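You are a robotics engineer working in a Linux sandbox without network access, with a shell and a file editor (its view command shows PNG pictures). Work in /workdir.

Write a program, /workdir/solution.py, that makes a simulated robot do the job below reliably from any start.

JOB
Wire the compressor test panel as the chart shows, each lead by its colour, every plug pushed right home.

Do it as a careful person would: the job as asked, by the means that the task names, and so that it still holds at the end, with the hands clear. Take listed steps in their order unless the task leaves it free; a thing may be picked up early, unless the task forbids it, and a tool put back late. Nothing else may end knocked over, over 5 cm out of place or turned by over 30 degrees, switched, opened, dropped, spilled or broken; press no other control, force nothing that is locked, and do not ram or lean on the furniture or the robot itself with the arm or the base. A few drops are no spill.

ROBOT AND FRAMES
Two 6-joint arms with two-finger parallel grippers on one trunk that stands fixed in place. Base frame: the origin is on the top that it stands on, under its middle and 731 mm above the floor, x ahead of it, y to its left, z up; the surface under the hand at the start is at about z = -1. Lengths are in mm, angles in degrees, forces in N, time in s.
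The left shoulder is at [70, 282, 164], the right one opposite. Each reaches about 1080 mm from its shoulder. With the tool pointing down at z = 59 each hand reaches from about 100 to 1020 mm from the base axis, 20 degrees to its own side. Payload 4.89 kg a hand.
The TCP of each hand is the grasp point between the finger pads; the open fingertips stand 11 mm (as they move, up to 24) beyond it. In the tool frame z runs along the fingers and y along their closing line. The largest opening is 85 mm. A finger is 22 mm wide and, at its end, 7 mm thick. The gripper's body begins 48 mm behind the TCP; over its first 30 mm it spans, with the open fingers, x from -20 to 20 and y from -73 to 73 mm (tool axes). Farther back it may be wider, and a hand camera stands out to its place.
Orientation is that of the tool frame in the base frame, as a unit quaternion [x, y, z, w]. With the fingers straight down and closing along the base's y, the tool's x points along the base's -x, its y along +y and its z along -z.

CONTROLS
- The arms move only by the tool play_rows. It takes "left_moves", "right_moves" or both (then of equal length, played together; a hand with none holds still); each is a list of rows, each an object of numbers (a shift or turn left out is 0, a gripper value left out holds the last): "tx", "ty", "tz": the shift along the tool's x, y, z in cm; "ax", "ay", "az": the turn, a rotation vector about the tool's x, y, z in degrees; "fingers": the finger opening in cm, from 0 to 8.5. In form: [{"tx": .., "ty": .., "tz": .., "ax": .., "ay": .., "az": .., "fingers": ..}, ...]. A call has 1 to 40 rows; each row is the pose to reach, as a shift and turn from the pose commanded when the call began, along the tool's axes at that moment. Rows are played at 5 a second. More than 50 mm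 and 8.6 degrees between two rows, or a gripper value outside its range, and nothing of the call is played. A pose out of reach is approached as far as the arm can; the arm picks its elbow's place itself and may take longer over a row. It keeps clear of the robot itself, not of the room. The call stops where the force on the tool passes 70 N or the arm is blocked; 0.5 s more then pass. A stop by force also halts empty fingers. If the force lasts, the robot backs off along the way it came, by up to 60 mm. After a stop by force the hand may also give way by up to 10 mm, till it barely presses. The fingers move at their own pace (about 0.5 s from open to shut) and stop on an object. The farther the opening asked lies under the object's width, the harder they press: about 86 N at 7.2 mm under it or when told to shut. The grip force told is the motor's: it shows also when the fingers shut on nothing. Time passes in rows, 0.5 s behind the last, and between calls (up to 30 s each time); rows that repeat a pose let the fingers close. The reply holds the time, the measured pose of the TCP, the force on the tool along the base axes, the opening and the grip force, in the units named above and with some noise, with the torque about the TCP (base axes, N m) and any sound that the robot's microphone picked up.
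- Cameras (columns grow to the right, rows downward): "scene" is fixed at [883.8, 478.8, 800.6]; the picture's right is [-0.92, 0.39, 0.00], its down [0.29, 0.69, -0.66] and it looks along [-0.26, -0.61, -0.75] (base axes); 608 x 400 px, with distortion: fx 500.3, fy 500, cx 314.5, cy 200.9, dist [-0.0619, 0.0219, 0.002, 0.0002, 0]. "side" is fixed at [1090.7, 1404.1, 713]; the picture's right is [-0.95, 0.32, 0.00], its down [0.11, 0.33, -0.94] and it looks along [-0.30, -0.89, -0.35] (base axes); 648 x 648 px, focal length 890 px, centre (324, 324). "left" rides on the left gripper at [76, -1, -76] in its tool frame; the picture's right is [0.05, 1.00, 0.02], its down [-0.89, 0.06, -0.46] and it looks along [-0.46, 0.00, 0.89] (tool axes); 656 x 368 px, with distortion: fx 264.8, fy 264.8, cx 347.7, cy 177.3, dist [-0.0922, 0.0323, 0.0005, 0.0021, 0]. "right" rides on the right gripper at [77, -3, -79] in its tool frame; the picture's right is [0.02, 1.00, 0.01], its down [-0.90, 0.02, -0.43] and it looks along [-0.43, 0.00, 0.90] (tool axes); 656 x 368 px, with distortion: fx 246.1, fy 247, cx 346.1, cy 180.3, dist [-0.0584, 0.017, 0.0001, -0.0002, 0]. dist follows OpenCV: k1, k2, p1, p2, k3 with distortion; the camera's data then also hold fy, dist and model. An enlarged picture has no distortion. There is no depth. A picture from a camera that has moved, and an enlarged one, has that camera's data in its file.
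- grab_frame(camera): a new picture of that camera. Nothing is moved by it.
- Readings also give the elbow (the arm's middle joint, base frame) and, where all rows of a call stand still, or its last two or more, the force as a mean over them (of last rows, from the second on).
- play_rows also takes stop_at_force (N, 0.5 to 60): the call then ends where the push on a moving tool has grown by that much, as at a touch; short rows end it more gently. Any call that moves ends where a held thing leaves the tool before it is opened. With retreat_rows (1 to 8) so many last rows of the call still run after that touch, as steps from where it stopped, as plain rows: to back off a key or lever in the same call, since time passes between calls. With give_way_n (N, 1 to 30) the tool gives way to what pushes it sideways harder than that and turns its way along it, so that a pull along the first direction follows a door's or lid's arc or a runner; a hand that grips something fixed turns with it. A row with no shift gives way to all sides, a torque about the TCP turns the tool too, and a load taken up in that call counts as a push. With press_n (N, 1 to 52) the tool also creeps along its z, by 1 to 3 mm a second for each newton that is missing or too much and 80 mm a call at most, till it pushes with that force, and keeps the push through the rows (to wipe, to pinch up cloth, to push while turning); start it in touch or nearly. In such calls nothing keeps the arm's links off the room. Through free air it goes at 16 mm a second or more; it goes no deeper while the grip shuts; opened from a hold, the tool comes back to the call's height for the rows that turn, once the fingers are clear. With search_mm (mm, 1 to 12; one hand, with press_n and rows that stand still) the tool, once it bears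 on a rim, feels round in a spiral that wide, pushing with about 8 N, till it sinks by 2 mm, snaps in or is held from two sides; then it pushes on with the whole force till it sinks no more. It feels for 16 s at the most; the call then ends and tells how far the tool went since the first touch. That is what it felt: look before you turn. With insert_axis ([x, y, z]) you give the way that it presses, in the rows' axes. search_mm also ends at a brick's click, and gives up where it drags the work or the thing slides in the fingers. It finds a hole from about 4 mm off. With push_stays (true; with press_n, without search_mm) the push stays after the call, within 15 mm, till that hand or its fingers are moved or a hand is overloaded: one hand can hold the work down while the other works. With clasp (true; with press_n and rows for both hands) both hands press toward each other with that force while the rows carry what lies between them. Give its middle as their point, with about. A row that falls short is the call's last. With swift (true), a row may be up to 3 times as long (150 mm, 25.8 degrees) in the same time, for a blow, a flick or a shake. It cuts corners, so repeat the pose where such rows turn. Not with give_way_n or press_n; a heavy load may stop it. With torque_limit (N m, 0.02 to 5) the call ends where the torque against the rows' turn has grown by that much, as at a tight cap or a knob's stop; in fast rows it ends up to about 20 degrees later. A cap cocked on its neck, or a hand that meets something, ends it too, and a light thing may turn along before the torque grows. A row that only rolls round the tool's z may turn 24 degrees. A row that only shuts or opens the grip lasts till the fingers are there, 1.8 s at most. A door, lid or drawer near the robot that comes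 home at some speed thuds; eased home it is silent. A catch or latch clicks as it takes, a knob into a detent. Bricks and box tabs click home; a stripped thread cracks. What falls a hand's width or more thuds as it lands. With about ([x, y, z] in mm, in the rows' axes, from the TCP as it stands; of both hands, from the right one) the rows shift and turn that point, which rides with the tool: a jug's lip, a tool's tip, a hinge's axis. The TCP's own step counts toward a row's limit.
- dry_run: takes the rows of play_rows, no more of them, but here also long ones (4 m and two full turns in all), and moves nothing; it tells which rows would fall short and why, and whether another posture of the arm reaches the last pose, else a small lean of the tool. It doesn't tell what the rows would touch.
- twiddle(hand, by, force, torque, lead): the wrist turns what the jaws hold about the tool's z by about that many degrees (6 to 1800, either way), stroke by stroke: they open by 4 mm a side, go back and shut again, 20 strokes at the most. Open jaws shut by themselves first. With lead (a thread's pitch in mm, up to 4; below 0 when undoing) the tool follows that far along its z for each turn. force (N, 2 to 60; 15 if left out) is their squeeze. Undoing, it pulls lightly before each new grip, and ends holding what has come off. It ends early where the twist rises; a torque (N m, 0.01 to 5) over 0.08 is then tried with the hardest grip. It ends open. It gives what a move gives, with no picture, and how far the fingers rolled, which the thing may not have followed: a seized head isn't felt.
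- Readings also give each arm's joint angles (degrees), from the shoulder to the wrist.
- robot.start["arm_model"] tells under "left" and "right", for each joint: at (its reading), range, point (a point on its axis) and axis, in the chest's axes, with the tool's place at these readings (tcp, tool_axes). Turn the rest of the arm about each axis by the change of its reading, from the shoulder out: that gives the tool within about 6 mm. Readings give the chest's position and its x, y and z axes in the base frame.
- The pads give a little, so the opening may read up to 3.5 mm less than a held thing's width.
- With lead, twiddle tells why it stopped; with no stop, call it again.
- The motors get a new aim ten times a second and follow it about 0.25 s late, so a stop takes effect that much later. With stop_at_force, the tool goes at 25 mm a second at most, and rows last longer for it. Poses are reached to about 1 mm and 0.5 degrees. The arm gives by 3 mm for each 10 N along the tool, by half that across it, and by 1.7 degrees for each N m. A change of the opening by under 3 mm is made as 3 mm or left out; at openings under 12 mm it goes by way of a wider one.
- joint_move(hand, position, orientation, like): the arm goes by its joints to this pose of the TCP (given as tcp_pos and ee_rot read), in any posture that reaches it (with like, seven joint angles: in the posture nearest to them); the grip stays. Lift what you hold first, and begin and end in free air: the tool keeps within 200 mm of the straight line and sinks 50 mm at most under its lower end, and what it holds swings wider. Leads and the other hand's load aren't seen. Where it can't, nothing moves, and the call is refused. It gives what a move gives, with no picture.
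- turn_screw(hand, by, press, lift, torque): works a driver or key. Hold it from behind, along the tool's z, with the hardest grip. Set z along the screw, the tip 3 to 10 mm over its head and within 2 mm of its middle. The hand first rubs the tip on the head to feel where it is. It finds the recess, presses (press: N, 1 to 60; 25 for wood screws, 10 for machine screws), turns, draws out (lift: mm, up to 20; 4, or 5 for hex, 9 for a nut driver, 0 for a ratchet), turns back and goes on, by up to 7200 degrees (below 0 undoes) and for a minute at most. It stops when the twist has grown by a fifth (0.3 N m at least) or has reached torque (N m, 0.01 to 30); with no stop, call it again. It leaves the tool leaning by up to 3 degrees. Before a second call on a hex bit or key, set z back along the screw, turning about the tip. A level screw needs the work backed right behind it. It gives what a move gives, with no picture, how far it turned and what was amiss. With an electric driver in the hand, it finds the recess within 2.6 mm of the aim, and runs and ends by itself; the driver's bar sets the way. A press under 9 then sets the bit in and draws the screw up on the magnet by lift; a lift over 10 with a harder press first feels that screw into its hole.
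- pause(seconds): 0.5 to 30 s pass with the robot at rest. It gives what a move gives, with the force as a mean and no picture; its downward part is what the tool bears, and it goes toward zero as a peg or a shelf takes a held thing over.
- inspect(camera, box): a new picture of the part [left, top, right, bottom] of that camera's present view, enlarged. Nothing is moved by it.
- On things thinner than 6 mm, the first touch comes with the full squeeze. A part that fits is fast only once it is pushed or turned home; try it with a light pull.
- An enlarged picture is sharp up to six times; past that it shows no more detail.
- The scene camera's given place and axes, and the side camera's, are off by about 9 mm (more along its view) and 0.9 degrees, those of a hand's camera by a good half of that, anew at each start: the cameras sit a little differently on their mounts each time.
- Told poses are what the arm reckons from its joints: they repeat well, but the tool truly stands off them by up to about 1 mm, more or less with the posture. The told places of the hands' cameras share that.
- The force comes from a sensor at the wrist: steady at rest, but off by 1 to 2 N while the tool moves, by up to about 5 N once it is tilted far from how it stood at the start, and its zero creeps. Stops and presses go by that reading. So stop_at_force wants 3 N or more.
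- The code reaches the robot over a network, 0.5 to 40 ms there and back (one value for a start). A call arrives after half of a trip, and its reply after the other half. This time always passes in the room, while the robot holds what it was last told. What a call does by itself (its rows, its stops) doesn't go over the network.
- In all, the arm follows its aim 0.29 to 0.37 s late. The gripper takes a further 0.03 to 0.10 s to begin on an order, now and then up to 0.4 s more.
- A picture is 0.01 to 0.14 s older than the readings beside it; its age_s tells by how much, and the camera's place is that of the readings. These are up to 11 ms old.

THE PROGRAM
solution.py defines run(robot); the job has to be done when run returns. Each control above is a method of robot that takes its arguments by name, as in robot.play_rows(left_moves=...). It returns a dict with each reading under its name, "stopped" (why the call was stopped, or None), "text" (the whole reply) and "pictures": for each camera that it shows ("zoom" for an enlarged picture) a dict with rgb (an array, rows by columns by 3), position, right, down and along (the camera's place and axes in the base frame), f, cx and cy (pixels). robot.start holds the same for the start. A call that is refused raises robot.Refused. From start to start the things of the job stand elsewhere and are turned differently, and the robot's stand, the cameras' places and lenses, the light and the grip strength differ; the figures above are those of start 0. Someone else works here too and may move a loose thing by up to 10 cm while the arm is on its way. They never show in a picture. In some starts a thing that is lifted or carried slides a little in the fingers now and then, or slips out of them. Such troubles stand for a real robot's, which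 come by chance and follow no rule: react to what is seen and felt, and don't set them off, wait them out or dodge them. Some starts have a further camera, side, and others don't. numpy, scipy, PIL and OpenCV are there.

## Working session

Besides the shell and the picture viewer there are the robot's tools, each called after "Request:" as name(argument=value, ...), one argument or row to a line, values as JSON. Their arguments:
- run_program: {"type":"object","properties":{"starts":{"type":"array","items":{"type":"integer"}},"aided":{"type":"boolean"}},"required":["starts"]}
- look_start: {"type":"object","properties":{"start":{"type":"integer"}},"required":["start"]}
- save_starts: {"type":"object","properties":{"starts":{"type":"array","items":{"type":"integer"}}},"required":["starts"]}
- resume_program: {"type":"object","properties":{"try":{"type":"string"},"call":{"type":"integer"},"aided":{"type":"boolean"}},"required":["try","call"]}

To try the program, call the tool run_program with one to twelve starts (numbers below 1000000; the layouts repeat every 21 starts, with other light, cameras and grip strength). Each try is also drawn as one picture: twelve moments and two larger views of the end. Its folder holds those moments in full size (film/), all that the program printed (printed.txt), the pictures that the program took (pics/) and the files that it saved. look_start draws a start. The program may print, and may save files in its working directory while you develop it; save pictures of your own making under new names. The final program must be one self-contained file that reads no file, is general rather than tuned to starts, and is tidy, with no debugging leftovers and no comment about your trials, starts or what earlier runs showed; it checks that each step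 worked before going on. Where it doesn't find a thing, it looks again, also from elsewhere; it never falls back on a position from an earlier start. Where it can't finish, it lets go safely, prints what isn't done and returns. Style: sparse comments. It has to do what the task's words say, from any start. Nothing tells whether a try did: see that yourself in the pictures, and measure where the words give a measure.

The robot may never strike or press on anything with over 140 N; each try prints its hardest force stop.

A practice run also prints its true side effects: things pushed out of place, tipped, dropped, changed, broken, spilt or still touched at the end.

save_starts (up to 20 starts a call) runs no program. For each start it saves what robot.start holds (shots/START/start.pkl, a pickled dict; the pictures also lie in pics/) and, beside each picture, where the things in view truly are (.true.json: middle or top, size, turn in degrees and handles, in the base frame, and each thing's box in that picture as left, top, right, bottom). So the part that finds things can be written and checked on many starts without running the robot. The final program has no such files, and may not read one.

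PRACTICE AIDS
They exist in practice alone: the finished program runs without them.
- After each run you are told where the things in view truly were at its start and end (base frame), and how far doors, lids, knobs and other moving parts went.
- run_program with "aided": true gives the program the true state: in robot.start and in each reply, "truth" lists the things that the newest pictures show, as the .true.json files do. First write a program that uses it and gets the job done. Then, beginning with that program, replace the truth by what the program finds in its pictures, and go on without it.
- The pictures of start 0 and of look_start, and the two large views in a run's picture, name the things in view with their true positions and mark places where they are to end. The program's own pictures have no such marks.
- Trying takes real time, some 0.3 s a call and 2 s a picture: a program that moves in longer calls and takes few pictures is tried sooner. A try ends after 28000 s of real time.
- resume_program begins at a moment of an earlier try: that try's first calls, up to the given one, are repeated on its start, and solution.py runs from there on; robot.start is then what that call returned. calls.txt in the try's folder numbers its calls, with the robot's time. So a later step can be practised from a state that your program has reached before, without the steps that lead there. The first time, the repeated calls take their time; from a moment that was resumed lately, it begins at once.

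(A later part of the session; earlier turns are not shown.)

```bash
cd /workdir && ls && cat build.sh && wc -l src/*
```

```text
build.sh
dev
lg.sh
pics
runs
shots
solution.py
src
start0
tmp
#!/bin/bash
# build.sh dev [extra files] | final
cd /workdir
if [ "$1" = final ]; then cat src/[1-9]*.py | grep -v '#D$' > solution.py
else shift; cat src/[1-9]*.py src/05_debug.txt "$@" > solution.py; fi
python -c "import ast;ast.parse(open('solution.py').read())" && wc -l solution.py
    17 src/05_debug.txt
   132 src/10_core.py
   189 src/20_marks.py
   130 src/30_arm.py
   254 src/40_rig.py
   295 src/50_plugs.py
   167 src/60_setup.py
   229 src/70_work.py
   115 src/75_plan.py
   539 src/80_job.py
  2067 total
```

```bash
cd /workdir && cat src/10_core.py src/30_arm.py
```

```text
"""Wire the compressor test panel as its chart shows.

One hand backs the loose panel from behind while the other pushes each plug home.
Lengths are in mm and angles in degrees. Drawings of the panel and the plugs
are in their own units; the scale is measured.
"""
import itertools
from collections import Counter, namedtuple

import cv2
import numpy as np
from scipy.optimize import least_squares, linear_sum_assignment
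from scipy.spatial.transform import Rotation

HANDS = ("left", "right")
OTHER = {"left": "right", "right": "left"}
SIDE = {"left": 1, "right": -1}
COLOURS = ("black", "red", "yellow", "blue", "white")
UP = np.array([0.0, 0.0, 1.0])
DOWN = np.diag([-1.0, 1.0, -1.0])
FINGERTIP = 24.0


class Failed(Exception):
    pass


# ---------------------------------------------------------------- geometry

def rot(axis, angle):
    return Rotation.from_euler(axis, angle, degrees=True).as_matrix()


def turn(vector):
    matrices = Rotation.from_rotvec(np.reshape(vector, (-1, 3)), degrees=True).as_matrix()
    return matrices.reshape(*np.shape(vector), 3)


def rotvec(matrix):
    return Rotation.from_matrix(matrix).as_rotvec(degrees=True)


def norm(v):
    return np.linalg.norm(v, axis=-1)


def unit(v):
    return v / np.maximum(norm(v), 1e-9)[..., None]


def wrap(angle):
    return (angle + 180) % 360 - 180


def blur(image, sigma):
    return cv2.GaussianBlur(image, (0, 0), sigma)


class Frame:
    """Place, heading and scale of a thing that stands level."""

    def __init__(self, origin, yaw, scale=1.0):
        self.origin = np.array(origin, float)
        self.yaw, self.scale = float(yaw), float(scale)
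        c, s = np.cos(np.radians(yaw)), np.sin(np.radians(yaw))
        self.axes = np.array([[c, -s, 0], [s, c, 0], [0, 0, 1]])

    def at(self, mm):
        return self.origin + np.asarray(mm, float) @ self.axes.T

    def drawn(self, units):
        return self.at(np.asarray(units, float) * self.scale)

    def local(self, points):
        return (points - self.origin) @ self.axes

    def vector(self):
        return np.r_[self.origin, self.yaw, self.scale]

    @staticmethod
    def of(vector):
        return Frame(vector[:3], vector[3], vector[4])


class Picture:
    """A picture and its camera; fix is the mount's error, refined in place."""

    def __init__(self, data, camera, fix):
        self.camera, self.fix = camera, fix
        self.rgb = np.asarray(data["rgb"]).astype(np.float32)
        self.told_eye = np.array(data["position"], float)
        axes = np.stack([data["right"], data["down"], data["along"]], 1)
        self.told_axes = Rotation.from_matrix(axes).as_matrix()
        self.focal = np.array([data["f"], data.get("fy", data["f"])])
        self.centre = np.array([data["cx"], data["cy"]])
        self.dist = data.get("dist")
        self.size = np.array(self.rgb.shape[1::-1])
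        self.usable = np.ones(self.rgb.shape[:2], np.uint8)

    def pose(self, fix=None):
        fix = self.fix if fix is None else fix
        return (self.told_eye + self.told_axes @ fix[:3],
                self.told_axes @ cv2.Rodrigues(np.radians(fix[3:]))[0])

    def lens(self, q):
        depth = np.maximum(q[..., 2], 1.0)
        x, y = q[..., 0] / depth, q[..., 1] / depth
        if self.dist is not None:
            k1, k2, p1, p2 = (float(k) for k in self.dist[:4])
            x, y = np.clip(x, -3, 3), np.clip(y, -3, 3)
            r = x * x + y * y
            gain = 1 + k1 * r + k2 * r * r
            x, y = (x * gain + 2 * p1 * x * y + p2 * (r + 2 * x * x),
                    y * gain + 2 * p2 * x * y + p1 * (r + 2 * y * y))
        return np.stack([x, y], -1) * self.focal + self.centre

    def project(self, points, fix=None):
        eye, axes = self.pose(fix)
        return self.lens((points - eye) @ axes)

    def sample(self, points, image=None):
        """Values at a grid of points, and where they are in view."""
        where = self.project(points).astype(np.float32)
        values = cv2.remap(self.rgb if image is None else image, where, None,
                           cv2.INTER_LINEAR, borderMode=cv2.BORDER_REPLICATE)
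        return values, cv2.remap(self.usable, where, None, cv2.INTER_NEAREST) > 0


def grid(centre, across, down, columns, rows):
    u = np.arange(columns) - (columns - 1) / 2
    v = np.arange(rows) - (rows - 1) / 2
    return centre + u[None, :, None] * across + v[:, None, None] * down


# ------------------------------------------------------------ arm geometry
# A pose is (x, y, z, yaw, lean about base x, lean about base y).

FINGER_BALLS = np.array([(0, side * y, z, radius) for side in (-1, 1) for y, z, radius in
                         ((7, 12, 15), (9, -8, 16), (20, -30, 21), (43, -62, 24), (12, -70, 30))], float)
HAND_BALLS = np.array([(85, 0, -103, 25), (52, 0, -118, 15), (-42, 0, -103, 26), (0, 0, -120, 43),
                       (0, 0, -155, 43), (0, 0, -190, 43), (0, 0, -228, 45), (0, 0, -262, 45),
                       *FINGER_BALLS])


def tool_axes(poses):
    zero = np.zeros_like(poses[..., 0])
    lean = turn(np.stack([poses[..., 4], poses[..., 5], zero], -1))
    return lean @ turn(np.stack([zero, zero, poses[..., 3]], -1)) @ DOWN


def pose_of(position, axes):
    pivot = np.cross(-UP, axes[..., 2])
    lean = unit(pivot) * np.degrees(np.arctan2(norm(pivot), -axes[..., 2, 2]))[..., None]
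    spin = turn(-lean) @ axes @ DOWN
    yaw = np.degrees(np.arctan2(spin[..., 1, :1], spin[..., 0, :1]))
    return np.concatenate([position, yaw, lean[..., :2]], -1)


class Arm:
    """Where the links are for given tool poses, elbow up and wrist forward."""

    def __init__(self, hand, start):
        model = start["arm_model"][hand]
        points = np.array(model["point"], float)
        self.side = SIDE[hand]
        inward = -self.side * np.array(model["axis"][1])
        offsets = (points - points[0]) @ inward
        flat = points - offsets[:, None] * inward
        self.base = points[0] + start["chest position"]
        self.shoulder_in, self.forearm_in, self.wrist_in = offsets[[1, 3, 5]]
        self.upper, self.fore = norm(flat[3] - flat[1]), norm(flat[4] - flat[3])
        self.link, self.tool = np.abs(np.array(model["axis"][5:7]) @ (model["tcp"] - points[5]))

    def posture(self, poses):
        """Ball centres and radii, whether each pose is in reach, and the wrist's roll."""
        axes = tool_axes(poses)
        pointing = axes[:, :, 2]
        wrist = poses[:, :3] - self.tool * pointing
        out = wrist - self.base
        radius = np.maximum(norm(out[:, :2]), self.wrist_in + 1)
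        heading = np.arctan2(out[:, 1], out[:, 0]) + self.side * np.arcsin(self.wrist_in / radius)
        ahead = np.stack([np.cos(heading), np.sin(heading), 0 * heading], 1)
        leftward = np.cross(UP, ahead)
        inward = -self.side * leftward
        hinge = np.cross(pointing, leftward)
        second = wrist - self.link * unit(hinge)
        first = second - (self.wrist_in - self.forearm_in) * inward
        run, rise = np.sum((first - self.base) * ahead, 1), first[:, 2] - self.base[2]
        span = np.hypot(run, rise)
        bend = (self.upper ** 2 + span ** 2 - self.fore ** 2) / (2 * self.upper * span)
        raised = np.arctan2(rise, run) + np.arccos(np.clip(bend, -1, 1))
        upper = self.upper * (np.cos(raised)[:, None] * ahead + np.sin(raised)[:, None] * UP)
        shoulder = self.base + self.shoulder_in * inward
        elbow = self.base + upper + self.forearm_in * inward
        top, cap = shoulder + upper, 20 * inward
        collar, cuff = 80 * unit(upper), 80 * unit(first - elbow)
        links = [(self.base + 0 * cap, shoulder + cap, 4, 64, 64), (shoulder, shoulder + collar, 3, 62, 63),
                 (shoulder + 1.5 * collar, top - 1.5 * collar, 8, 47, 47), (top - collar, top, 3, 63, 63),
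                 (elbow, top + cap, 4, 66, 66), (elbow + cuff / 2, elbow + cuff, 2, 62, 60),
                 (elbow + 1.5 * cuff - cap / 2, first + cuff / 6 - cap / 4, 9, 60, 63), (first, second, 5, 44, 44),
                 (second - 20 * unit(hinge), wrist, 5, 44, 44), (wrist - 20 * pointing, wrist, 1, 45, 45)]
        # The housings at the upper arm's ends are square.
        front, half = 49 * np.cross(leftward, unit(upper)), 49 * inward
        low, high = shoulder + 1.15 * collar + front, top - 1.15 * collar + front
        links += [(low - half, low + half, 6, 15, 15), (high - half, high + half, 5, 16, 16),
                  (high - half + collar / 4, top + front - half, 4, 16, 16)]
        balls = [a[:, None] + np.linspace(0, 1, n)[:, None] * (b - a)[:, None] for a, b, n, *_ in links]
        balls.append(poses[:, None, :3] + np.einsum("nij,kj->nki", axes, HAND_BALLS[:, :3]))
        radii = np.concatenate([np.linspace(a, b, n) for *_, n, a, b in links] + [HAND_BALLS[:, 3]])
        sideways = axes[:, :, 1]
        roll = np.degrees(np.arctan2(-np.sum(sideways * hinge, 1), np.sum(sideways * leftward, 1)))
        reachable = ((span > 170) & (span < self.upper + self.fore - 16) & (norm(hinge) > 0.5)
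                     & (radius > self.wrist_in + 90) & (raised < np.radians(140)))
        return np.concatenate(balls, 1), radii, reachable, roll


def finger_outline(opening):
    """Points on the fingers and their links, in the tool's frame."""
    heights, points = (0, 6, 12, 40, 47, 84, 97), []
    halves = np.r_[opening / 2 + np.array([7, 7, 14, 14, 30.5]), opening / 7 + np.array([61, 62])]
    for height in np.linspace(0, 97, 21):
        half = np.interp(height, heights, halves)
        for y in np.linspace(-half, half, 5):
            x = 11 if height < 40 else 17.5 if height > 62 and abs(y) < 26 else 13.5
            points += [(x, y, FINGERTIP - height), (-x, y, FINGERTIP - height)]
    return np.array(points)


def finger_soles(opening):
    """Points on the sides of the fingers that meet things on the way down, tips first."""
    profile = ((0.5, 0), (2.7, 0), (4.9, 0), (7, 0), (9.5, 8), (12, 10), (14, 12),
               (4, 25), (14, 25), (4, 40), (14, 40), (21, 44), (29, 47))
    return np.array([(x, side * (opening / 2 + y), FINGERTIP - height) for y, height in profile
                     for x in np.linspace(-11, 11, 7) for side in (-1, 1)])


def box_distance(points, low, high):
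    return norm(np.maximum(np.maximum(np.subtract(low, points), points - np.array(high)), 0))


def panel_distance(points, panel):
    drawn = panel.local(points) / panel.scale
    return panel.scale * np.min([box_distance(drawn, (-depth, y - half, -60), (0, y + half, PANEL_TOP))
                                 for y, half, depth in zip(BLOCK_Y, BLOCK_HALF, BLOCK_DEPTH)], 0)


def bin_distance(points, panel):
    """Distance from the ground to the right of the panel, where a bin stands."""
    return box_distance(panel.local(points), (-150, -620, -60), (25, -350, 70))


def mast_distance(points):
    """Distance from the leaning mast that stands between the arms."""
    return np.min([box_distance((points - [3, 0, 80]) @ rot("y", -13), (-40, -18, -80), (16, 18, 550)),
                   box_distance(points, (-100, -70, 0), (45, 70, 85)),
                   box_distance(points, (-150, 0, 100), (-55, 130, 260))], 0)


def chart_distance(points, chart):
    sheet = chart.local(points) @ np.stack([CHART_DOWN, ACROSS, np.cross(CHART_DOWN, ACROSS)], 1)
    size = np.array([CHART_LENGTH, CHART_HALF, 0]) * chart.scale
    return box_distance(sheet, (0, -size[1], -4), size)
```

```bash
cd /workdir && cat src/20_marks.py src/40_rig.py src/05_debug.txt
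```

```text
# ------------------------------------------------- the panel and the chart
# Panel frame: origin amid the sockets, x out of their face, y along the row.
# Chart frame: origin amid its top edge, x toward the reader.

TERMINALS = ("C", "R", "S", "T1", "T2A", "T2B", "HERM", "COM", "FAN", "M")
BLOCKS = ("COMPRESSOR", "CONTACTOR", "CAPACITOR", "FAN")
SOCKET_Y = np.array([-150, -122, -94, -50, -22, 6, 50, 78, 106, 150.0])
BLOCK_Y = np.array([-122, -22, 78, 150.0])
BLOCK_HALF, BLOCK_DEPTH = (43, 43, 43, 15), (41, 41, 61, 41)
PANEL_TOP, PANEL_FOOT = 25.8, -34.0
BOARD_MIDDLE, BOARD_HALF, BOARD_THICKNESS = 75.0, np.array([165.0, 235.0]), 11.7
CHART_DOWN = rot("y", -30) @ -UP
CHART_HALF, CHART_LENGTH, CHART_PITCH = 210.0, 306.0, 1.182
ACROSS, OUT = np.array([0.0, 1.0, 0.0]), np.array([1.0, 0.0, 0.0])
LETTER_WIDTHS = {"I": 28, "F": 61, "L": 61, "T": 61, "E": 67, "P": 67, "S": 67,
                 "G": 78, "O": 78, "M": 83, "W": 94, "1": 56, "2": 56}


def lettering(text):
    cells = []
    for letter in text:
        sheet = np.zeros((160, 160), np.uint8)
        cv2.putText(sheet, letter, (20, 120), cv2.FONT_HERSHEY_SIMPLEX, 2.7, 255, 12,
                    cv2.LINE_AA)
        x, y, w, h = cv2.boundingRect(sheet)
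        gap = 1 if letter in "ATW" else 5
        size = (LETTER_WIDTHS.get(letter, 72) - 2 * gap, 70)
        glyph = cv2.resize(sheet[y:y + h, x:x + w], size, interpolation=cv2.INTER_AREA)
        cells.append(np.pad(glyph, ((0, 0), (gap, gap))))
    return np.hstack(cells).astype(np.float32) / 255


def socket_ring():
    r = np.hypot(*np.mgrid[-45:46, -45:46]) / 10
    return np.exp(-((r - 3.1) / 0.3) ** 2).astype(np.float32)


def detail(image, sigma):
    """Fine structure of a grey image, with its contrast evened out."""
    image = blur(image, sigma)
    band = image - blur(image, 2.5 * sigma)
    return band / np.sqrt(blur(band * band, 5 * sigma) + 4.0)


class Mark:
    """Something printed on a flat face."""

    def __init__(self, ink, centre, down, width, height, step=None):
        self.ink, self.centre, self.down = ink, np.array(centre, float), down
        self.size = np.array([width, height])
        self.step = step or height / 24
        self.shape = np.ceil(self.size / self.step).astype(int) + 6
        self.template = detail(self.paint(self.centre, self.step, self.shape), 1.2)

    def paint(self, centre, step, shape):
        zoom = self.size / step / self.ink.shape[::-1]
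        offset = np.array([ACROSS, self.down]) @ (self.centre - centre) / step
        shift = offset + (np.array(shape) - 1) / 2 - zoom * (np.array(self.ink.shape[::-1]) - 1) / 2
        return 150 * cv2.warpAffine(blur(self.ink, 0.4 / zoom[1]),
                                    np.c_[np.diag(zoom), shift], tuple(shape))

    def find(self, picture, frame, reach):
        """Pixel of the mark within reach of where the frame puts it, or None."""
        centre, step = frame.drawn(self.centre), self.step * frame.scale
        across, down = frame.axes @ ACROSS, frame.axes @ self.down
        sight = picture.pose()[0] - centre
        facing = unit(sight) @ np.cross(down, across)
        pixel = picture.project(centre)
        if (facing < 0.35 or norm(sight) / picture.focal[0] > 3.5 * step
                or np.any(np.abs(pixel - picture.size / 2) > picture.size * 0.6)):
            return None
        slack = int(reach / step) + 2
        patch, seen = picture.sample(
            grid(centre, across * step, down * step, *(self.shape + 2 * slack)))
        match = cv2.matchTemplate(detail(patch.min(2), 1.2) * seen, self.template,
                                  cv2.TM_CCOEFF_NORMED)
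        _, best, _, (u, v) = cv2.minMaxLoc(match)
        if (best < 0.55 or min(u, v) == 0 or max(u, v) == 2 * slack
                or not seen[v:v + self.shape[1], u:u + self.shape[0]].all()):
            return None
        du, dv = ((a - c) / (2 * (a + c - 2 * b) - 1e-9)
                  for a, b, c in (match[v, u - 1:u + 2], match[v - 1:v + 2, u]))
        return picture.project(centre + step * (across * (u + du - slack) + down * (v + dv - slack)))


def panel_labels():
    names = zip(BLOCKS, BLOCK_Y - 0.2, itertools.repeat(-24.1),
                (69, 69, 69.3, 20.8), (7.8, 9.1, 9.7, 10.1))
    terminals = zip(TERMINALS, (-147.9, -121.9, -96.2, -48.5, -22.1, 3.8, 52, 77.8, 103.7, 149.8),
                    itertools.repeat(-11.1),
                    (10.4, 10.2, 9.3, 13.7, 21.7, 21.6, 20.7, 21.6, 21.4, 9.5),
                    (10.6, 10.8, 10.4, 10.8, 9.2, 9.1, 5.8, 7.6, 8.7, 10.9))
    return [Mark(lettering(text) * (1 if y < -80 else -1), (x, y, PANEL_TOP), OUT, w, h)
            for text, y, x, w, h in (*names, *terminals)]


def chart_labels():
    title = zip(("TEST", "PANEL", "WIRING"), (-150.6, -45.5, 80.1), itertools.repeat(21.1),
                (84.6, 108.4, 121.8), itertools.repeat(23.3))
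    names = zip(BLOCKS, BLOCK_Y * CHART_PITCH, itertools.repeat(62.2),
                (93.5, 93, 92.5, 28.5), (9.5, 10.9, 11.8, 9.9))
    terminals = zip(TERMINALS, SOCKET_Y * CHART_PITCH, itertools.repeat(91.7),
                    (19.9, 19.5, 17.4, 25.6, 30, 28.9, 29, 29.3, 28.7, 21.4),
                    (18.2, 18.5, 18, 18.3, 11.3, 11, 7.2, 9.3, 10.2, 18.4))
    return [Mark(-lettering(text), ACROSS * y + CHART_DOWN * v, CHART_DOWN, w, h, 0.8)
            for text, y, v, w, h in (*title, *names, *terminals)]


PANEL_LABELS, CHART_LABELS = panel_labels(), chart_labels()
SOCKETS = [Mark(socket_ring(), (0, y, 0), -UP, 9.1, 9.1, 0.16) for y in SOCKET_Y]


def find_board(pictures):
    """Rough frame of the panel, from the green board in front of it."""
    step, cells = 6.0, 200
    total, weight = np.zeros((2, cells, cells), np.float32)
    middle = np.array([500.0, 0.0, 8.0])
    for picture in pictures:
        rgb, seen = picture.sample(grid(middle, ACROSS * step, OUT * step, cells, cells))
        log = np.log(rgb + 12)
        green = log[..., 1] - 0.65 * log[..., 0] - 0.35 * log[..., 2]
        if seen.any():
            total += np.clip(green - np.median(green[seen]), 0, 0.2) * seen * 5
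            weight += seen
    green = total / np.maximum(weight, 1)
    best = (0.0, None)
    for yaw in range(-60, 76, 3):
        spin = cv2.getRotationMatrix2D(((cells - 1) / 2,) * 2, -yaw, 1)
        level = cv2.warpAffine(green, spin, (cells, cells))
        inner, outer = (cv2.boxFilter(level, -1, size, normalize=False) for size in ((77, 39), (93, 55)))
        _, score, _, (u, v) = cv2.minMaxLoc((2 * inner - outer) / (77 * 39))
        if score > best[0]:
            offset = (np.array([v, u]) - (cells - 1) / 2) * step
            best = (score, Frame(Frame(middle, yaw).at([offset[0] - 125, offset[1], 40]), yaw, 1.17))
    return best[1] if best[0] > 0.2 else None


def sweep(picture, marks, guesses, step, reach):
    """The guess under which the marks match best, shifted to that match."""
    down = marks[0].down
    flat = np.array([[ACROSS @ m.centre, down @ m.centre] for m in marks])
    half = np.array([m.size / 2 for m in marks])
    low, high = (flat - half).min(0), (flat + half).max(0)
    centre = marks[0].centre + ((low + high) / 2 - flat[0]) @ np.array([ACROSS, down])
    shape = ((high - low) / step).astype(int) + 4
    template = detail(sum(m.paint(centre, step, shape) for m in marks), 1.0)
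    slack = (np.array(reach) / step).astype(int)
    grey = picture.rgb.mean(2)
    best = (-1.0, None)
    for frame in guesses:
        axes = np.array([ACROSS, down]) @ frame.axes.T * step * frame.scale
        patch, seen = picture.sample(grid(frame.drawn(centre), *axes, *(shape + 2 * slack)), grey)
        match = cv2.matchTemplate(detail(patch, 1.0) * seen, template, cv2.TM_CCORR)
        _, score, _, where = cv2.minMaxLoc(match / np.sum(template ** 2))
        if score > best[0]:
            best = (score, Frame(frame.origin + (where - slack) @ axes, frame.yaw, frame.scale))
    return best


def sightings(picture, marks, frame, reach):
    found = [(m.centre, m.find(picture, frame, reach)) for m in marks]
    found = [pair for pair in found if pair[1] is not None]
    return (picture, np.reshape([p for p, _ in found], (-1, 3)),
            np.reshape([q for _, q in found], (-1, 2)))


def misses(sighting, frame, fix=None):
    """How far, in mm, the marks were seen from where the frame puts them."""
    picture, marks, pixels = sighting
    points = frame.drawn(marks)
    size = norm(points - picture.told_eye)[:, None] / picture.focal[0]
    return ((picture.project(points, fix) - pixels) * size).ravel()


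def fit_frame(pictures, marks, frame, doubt, reaches):
    """Frame refined from the marks, and the number of them that agree with it."""
    prior, agreeing = frame.vector(), 0
    for reach in reaches:
        seen = [sightings(picture, marks, frame, reach) for picture in pictures]

        def residuals(v):
            return np.concatenate([misses(s, Frame.of(v)) / 0.4 for s in seen] + [(v - prior) / doubt])

        fit = least_squares(residuals, frame.vector(), loss="soft_l1", x_scale=[1, 1, 1, 0.5, 0.01])
        frame = Frame.of(fit.x)
        agreeing = int(np.sum(norm(fit.fun[:-5].reshape(-1, 2)) < 4))
    return frame, agreeing


# ----------------------------------------------------------------- motion

def stepped(start, waypoints, stride=45.0, spin=7.5):
    """Poses, or pairs of them, from start through the waypoints, no more than a row apart."""
    poses = []
    for a, b in zip([start, *waypoints], waypoints):
        size = max(norm((b - a)[..., :3]).max() / stride, norm((b - a)[..., 3:]).max() / spin)
        for count in itertools.count(max(1, int(np.ceil(size)))):
            leg = np.linspace(a, b, count + 1)
            axes = tool_axes(leg)
            if np.sum(axes[1:] * axes[:-1], (-1, -2)).min() > 1 + 2 * np.cos(np.radians(8.3)):
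                break
        poses.append(leg[1:])
    return np.concatenate(poses)


def padded(poses, total):
    return np.asarray(poses)[np.minimum(np.arange(total), len(poses) - 1)]


def steadied(start, rows):
    """The rows averaged over one swing of a hanging lead, so that it doesn't begin to swing."""
    weights = (0.7, 1, 1, 1, 1, 0.7)
    rows = padded([start] * 5 + list(rows), len(rows) + 10)
    return np.array([np.average(rows[k:k + 6], 0, weights) for k in range(len(rows) - 5)])


def crowding(gap, least):
    return np.where(gap > least, np.maximum(40 - gap, 0) ** 2 / 10, np.inf)


class Rig:
    """The robot, its cameras and the things that its arms must keep off."""

    def __init__(self, robot):
        self.robot, self.state = robot, robot.start
        self.arms = {hand: Arm(hand, robot.start) for hand in HANDS}
        self.fix = {camera: np.zeros(6) for camera in robot.start["pictures"]}
        self.first = {camera: Picture(data, camera, self.fix[camera])
                      for camera, data in robot.start["pictures"].items()}
        self.fixed_cameras = [camera for camera in self.first if camera not in HANDS]
        self.aim = {hand: self.measured(hand) for hand in HANDS}
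        self.mount = {}
        for hand in HANDS:
            axes, picture = tool_axes(self.aim[hand]), self.first[hand]
            self.mount[hand] = ((picture.told_eye - self.aim[hand][:3]) @ axes, axes.T @ picture.told_axes)
        self.panel = self.chart = self.board = None
        self.sounds, self.cramped = [], False
        _RIG[0] = self  #D

    def unwound(self, hand, poses):
        """The poses with their yaw counted the way the wrist can turn."""
        result = np.array(poses, float).reshape(-1, 6)
        roll = self.arms[hand].posture(result)[3]
        result[:, 3] = roll + wrap(result[:, 3] - roll)
        return result.reshape(np.shape(poses))

    def measured(self, hand):
        axes = Rotation.from_quat(self.state[hand + "_ee_rot"]).as_matrix()
        return self.unwound(hand, pose_of(self.state[hand + "_tcp_pos"], axes))

    def force(self, hand):
        return np.array(self.state[hand + "_ft_force"], float)

    def opening(self, hand):
        return self.state[hand + "_gripper_width"]

    def off_board(self, points):
        """How far outside the board's rim the points are, seen from above."""
        return (np.abs(self.board.local(points)[..., :2]) - BOARD_HALF).max(-1)

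    def ground(self, points, margin=0):
        """Height of the board, or of the table beside it, under the points."""
        return self.board.origin[2] - BOARD_THICKNESS * (self.off_board(points) > margin)

    def margins(self, hand, poses):
        """Clearance of the arm from the things round it, and a mark far below 0 where it is out of reach."""
        balls, radii, reachable, roll = self.arms[hand].posture(np.atleast_2d(poses))
        gap = np.minimum(chart_distance(balls, self.chart), mast_distance(balls)) - radii
        height = balls[..., 2] - self.panel.drawn(UP * PANEL_FOOT)[2]
        near = 4 * (np.min([panel_distance(balls, self.panel), bin_distance(balls, self.panel), height], 0) - radii)
        near[:, -len(FINGER_BALLS):] = np.inf
        return np.minimum(gap, near).min(1), np.where(reachable & (np.abs(roll) < 170), 500.0, -500.0)

    def room(self, hand, poses):
        return np.minimum(*self.margins(hand, poses))

    def apart(self, hand, poses, other_poses):
        """Clearance between the arms, pose by pose."""
        a, ra = self.arms[hand].posture(np.atleast_2d(poses))[:2]
        b, rb = self.arms[OTHER[hand]].posture(np.atleast_2d(other_poses))[:2]
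        squared = (np.sum(a * a, 2)[:, :, None] + np.sum(b * b, 2)[:, None]
                   - 2 * a @ b.transpose(0, 2, 1))
        return (np.sqrt(np.maximum(squared, 0)) - ra[:, None] - rb).min((1, 2))

    def choose(self, hand, poses, costs, others=(), least=6.0, least_apart=12.0, bound=np.inf, rise=0):
        """Index and cost of the cheapest pose with room, also to rise; the index is None if none is under bound."""
        poses, best = np.array(poses), (None, bound)
        for batch in np.array_split(np.argsort(costs), len(poses) // 150 + 1):
            if costs[batch[0]] >= best[1]:
                break
            room = np.min([self.room(hand, raised(poses[batch], height)) for height in {0, rise}], 0)
            totals = costs[batch] + crowding(room, least)
            for other in others:
                batch, totals = batch[totals < best[1]], totals[totals < best[1]]
                if len(batch):
                    totals += crowding(self.apart(hand, poses[batch], other), least_apart)
            if np.any(totals < best[1]):
                best = (batch[totals.argmin()], totals.min())
        return best

    def play(self, rows, fingers=None, **options):
        """Play one pose a row for each hand; returns why it stopped, or None."""
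        count = max(len(poses) for poses in rows.values())
        rows = {hand: padded(poses, count) for hand, poses in rows.items()}
        swing = max(norm(poses[:, 3:] - self.aim[hand][3:]).max() for hand, poses in rows.items())
        chunk = 40 if swing < 150 else 20
        for first in range(0, count, chunk):
            moves = {}
            for hand, poses in rows.items():
                part, axes = poses[first:first + chunk], tool_axes(self.aim[hand])
                values = np.c_[(part[:, :3] - self.aim[hand][:3]) @ axes / 10,
                               rotvec(axes.T @ tool_axes(part))]
                if hand in (fingers or {}):
                    values = np.c_[values, np.broadcast_to(fingers[hand], count)[first:first + chunk] / 10]
                moves[hand + "_moves"] = [dict(zip(("tx", "ty", "tz", "ax", "ay", "az", "fingers"), row))
                                          for row in values.round(4).tolist()]
            self.state = self.robot.play_rows(**moves, **options)
            self.sounds += [line for line in self.state["text"].splitlines() if line.startswith("heard")]
            self.cramped |= any(words in self.state["text"] for words in ("the other arm", "leant on"))
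            stopped = self.state["stopped"]
            odd = [l for l in self.state["text"].splitlines() if not l.startswith(('time', 'left_', 'right_', 'chest', 'left joints', 'right joints', 'truth', 'stops so far'))]  #D
            if odd: log('  ::', *[l[:260] for l in odd])  #D
            for hand, poses in rows.items():
                self.track(hand, poses[first:first + chunk][-1], stopped or "press_n" in options)
            if stopped:
                return stopped
        return None

    def track(self, hand, asked, cut_short):
        measured = self.measured(hand)
        off = measured - asked
        strayed = norm(self.force(hand)) < 3.5 and (norm(off[:3]) > 1.5 or norm(off[3:]) > 0.9)
        self.aim[hand] = measured if cut_short or strayed else asked

    def settle(self, hand):
        """Count further moves from where the hand has come to rest in free air."""
        self.aim[hand] = self.measured(hand)

    def move(self, hand, *waypoints, fingers=None, stride=45.0, rest=0, **options):
        """Move one hand straight through the waypoints."""
        poses = stepped(self.aim[hand], self.unwound(hand, waypoints), stride)
        return self.play({hand: padded(poses, len(poses) + rest)},
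                         None if fingers is None else {hand: fingers}, **options)

    def slide(self, ways, stride):
        """Move both hands straight through their waypoints, in step."""
        start = np.array([self.aim[hand] for hand in HANDS])
        goals = np.stack([self.unwound(hand, ways[hand]) for hand in HANDS], 1)
        return self.play(dict(zip(HANDS, stepped(start, goals, stride).swapaxes(0, 1))))

    def clearances(self, pairs):
        left, right = pairs[:, 0], pairs[:, 1]
        return np.min([*self.margins("left", left), *self.margins("right", right), self.apart("left", left, right)], 1)

    def find_way(self, start, goal, freedom):
        """Pairs of poses that lead both arms from start to goal, searched from both ends."""
        needed = np.minimum([15, 0, 15, 0, 20], self.clearances(np.array([start, goal])) - 3)

        def free(a, b):
            return np.all(self.clearances(stepped(a, [b], 30)) >= needed)

        if free(start, goal):
            return [goal]
        trees, random = ([[start]], [[goal]]), np.random.default_rng(0)
        aside = np.array([(380, SIDE[hand] * 560, self.panel.origin[2] + 325, 0, 0, 0) for hand in HANDS])
        for attempt in range(2000):
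            own, others = trees[attempt % 2], trees[1 - attempt % 2]
            path = own[int(len(own) * random.random() ** 3)]
            step = random.normal(size=(2, 6)) * [60, 60, 50, 25, 12, 12] * freedom * min(0.5 + attempt / 100, 1.3)
            pull = (aside - path[-1]) * freedom ** 2 if attempt > 60 and attempt % 3 == 0 else others[0][0] - path[-1]
            via = path[-1] + step + pull * random.random((2, 6)) ** 2
            via[:, 2] = np.maximum(via[:, 2], np.minimum(start[:, 2], goal[:, 2]) + 20 * freedom[:, 0])
            via = np.where(random.random((2, 1)) < 0.25, path[-1], via)
            if free(path[-1], via):
                own.append(path + [via])
                nearest = min(others, key=lambda other: norm(other[-1] - via).sum())
                for other in (others[0], nearest):
                    if free(via, other[-1]):
                        if attempt > 100: log('  attempts', attempt)  #D
                        return (own[-1] + other[::-1])[::-1 if attempt % 2 else 1][1:]
        raise Failed("no free way for the arms")

    def travel(self, ways, fingers=None, rest=1, carrying=None, steady=False, **options):
        """Move the hands through free air, from waypoint to waypoint together."""
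        count = max(len(way) for way in ways.values())
        goals = np.stack([padded(self.unwound(hand, ways.get(hand, [self.aim[hand]])), count)
                          for hand in HANDS], 1)
        freedom = np.array([[0.3 if hand == carrying else 1.0] for hand in HANDS])
        way = [np.array([self.aim[hand] for hand in HANDS])]
        for goal in goals:
            way += self.find_way(way[-1], goal, freedom)
        rows = stepped(way[0], way[1:])
        if steady:
            rows = steadied(way[0], rows)
        if len(way) > count + 1 or self.clearances(rows).min() < 3: log('  way', len(way) - 1 - count, len(rows), self.clearances(rows))  #D
        return self.play(dict(zip(HANDS, padded(rows, len(rows) + rest).swapaxes(0, 1))), fingers, **options)

    def camera_poses(self, hand, eyes, targets, yaws):
        """Tool poses that put the hand's camera at eyes, with targets seen above the fingers."""
        offset, mount = self.mount[hand]
        level = turn(np.outer(yaws, UP)) @ DOWN
        sight, wanted = level @ mount @ unit(np.array([0, -0.15, 1.0])), unit(targets - eyes)
        angles = np.degrees(np.arccos(np.clip(np.sum(sight * wanted, 1), -1, 1)))
        axes = turn(unit(np.cross(sight, wanted)) * angles[:, None]) @ level
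        return pose_of(eyes - axes @ offset, axes)

    def shoot(self, camera, points=None):
        """A new picture, enlarged to the points if they are given and in view."""
        box = None if points is None else self.box_round(camera, np.array(points))
        reply = self.robot.inspect(camera=camera, box=box) if box else self.robot.grab_frame(camera=camera)
        picture = Picture(reply["pictures"]["zoom" if box else camera], camera, self.fix[camera])
        picture.truth = reply.get('truth')  #D
        if camera in HANDS:
            self.mask_fingers(picture)
        return picture

    def box_round(self, camera, points):
        lens = self.first[camera]
        eye, axes = lens.told_eye, lens.told_axes
        if camera in HANDS:
            pose = self.measured(camera)
            offset, mount = self.mount[camera]
            axes = tool_axes(pose) @ mount
            eye = pose[:3] + tool_axes(pose) @ offset + axes @ self.fix[camera][:3]
        pixels = np.clip(lens.lens((points - eye) @ axes), 0, lens.size)
        low, high = pixels.min(0), pixels.max(0)
        if np.any(high - low < 4):
            return None
        half = lens.size * np.clip(np.max((high - low) / lens.size), 1 / 6, 1) / 2
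        middle = np.clip((low + high) / 2, half, lens.size - half)
        return [int(v) for v in (*(middle - half), *(middle + half))]

    def mask_fingers(self, picture):
        pose, inner = self.measured(picture.camera), self.opening(picture.camera) / 2 - 4
        tip = FINGERTIP + 4 - 13 * (self.opening(picture.camera) / 85) ** 3
        for side in (-1, 1):
            for outline in ([(inner, tip), (inner + 24, tip), (inner + 24, -20), (inner, -20)],
                            [(inner - 5, -8), (inner + 30, -8), (85, -50), (0, -50)]):
                corners = np.array([(x, side * y, z) for x in (-17, 17) for y, z in outline])
                pixels = picture.project(pose[:3] + corners @ tool_axes(pose).T)
                cv2.fillConvexPoly(picture.usable, cv2.convexHull(pixels.astype(np.int32)), 0)
import pickle, time
_T0 = time.time(); _RIG = [None]; _N = [0]
np.set_printoptions(suppress=True, precision=2, linewidth=200)
def log(*a):
    with open('log.txt', 'a') as f:
        print(_RIG[0] and _RIG[0].state['time'], round(time.time() - _T0), *[round(float(x), 2) if isinstance(x, (float, np.floating)) else x for x in a], file=f)
def _pk(p):
    if isinstance(p, Picture):
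        return dict({k: v for k, v in vars(p).items() if k in ('camera', 'fix', 'told_eye', 'told_axes', 'focal', 'centre', 'dist', 'size', 'truth', 'tool')}, PIC=1, rgb=cv2.imencode('.png', p.rgb.astype(np.uint8), [cv2.IMWRITE_PNG_COMPRESSION, 1])[1], usable=cv2.imencode('.png', p.usable)[1])
    if isinstance(p, (list, tuple)): return [_pk(x) for x in p]
    if isinstance(p, Plug): return dict(vars(p))
    return p
def dump(name, **k):
    _N[0] += 1; r = _RIG[0]
    k = {a: _pk(b) for a, b in k.items()}
    k.setdefault('panel', r.panel.vector()); k.setdefault('chart', r.chart.vector()); k['aim'] = dict(r.aim); k['time'] = r.state['time']; k['measured'] = {h: r.measured(h) for h in HANDS}
    pickle.dump(k, open('d%03d_%s.pkl' % (_N[0], name), 'wb'))
```

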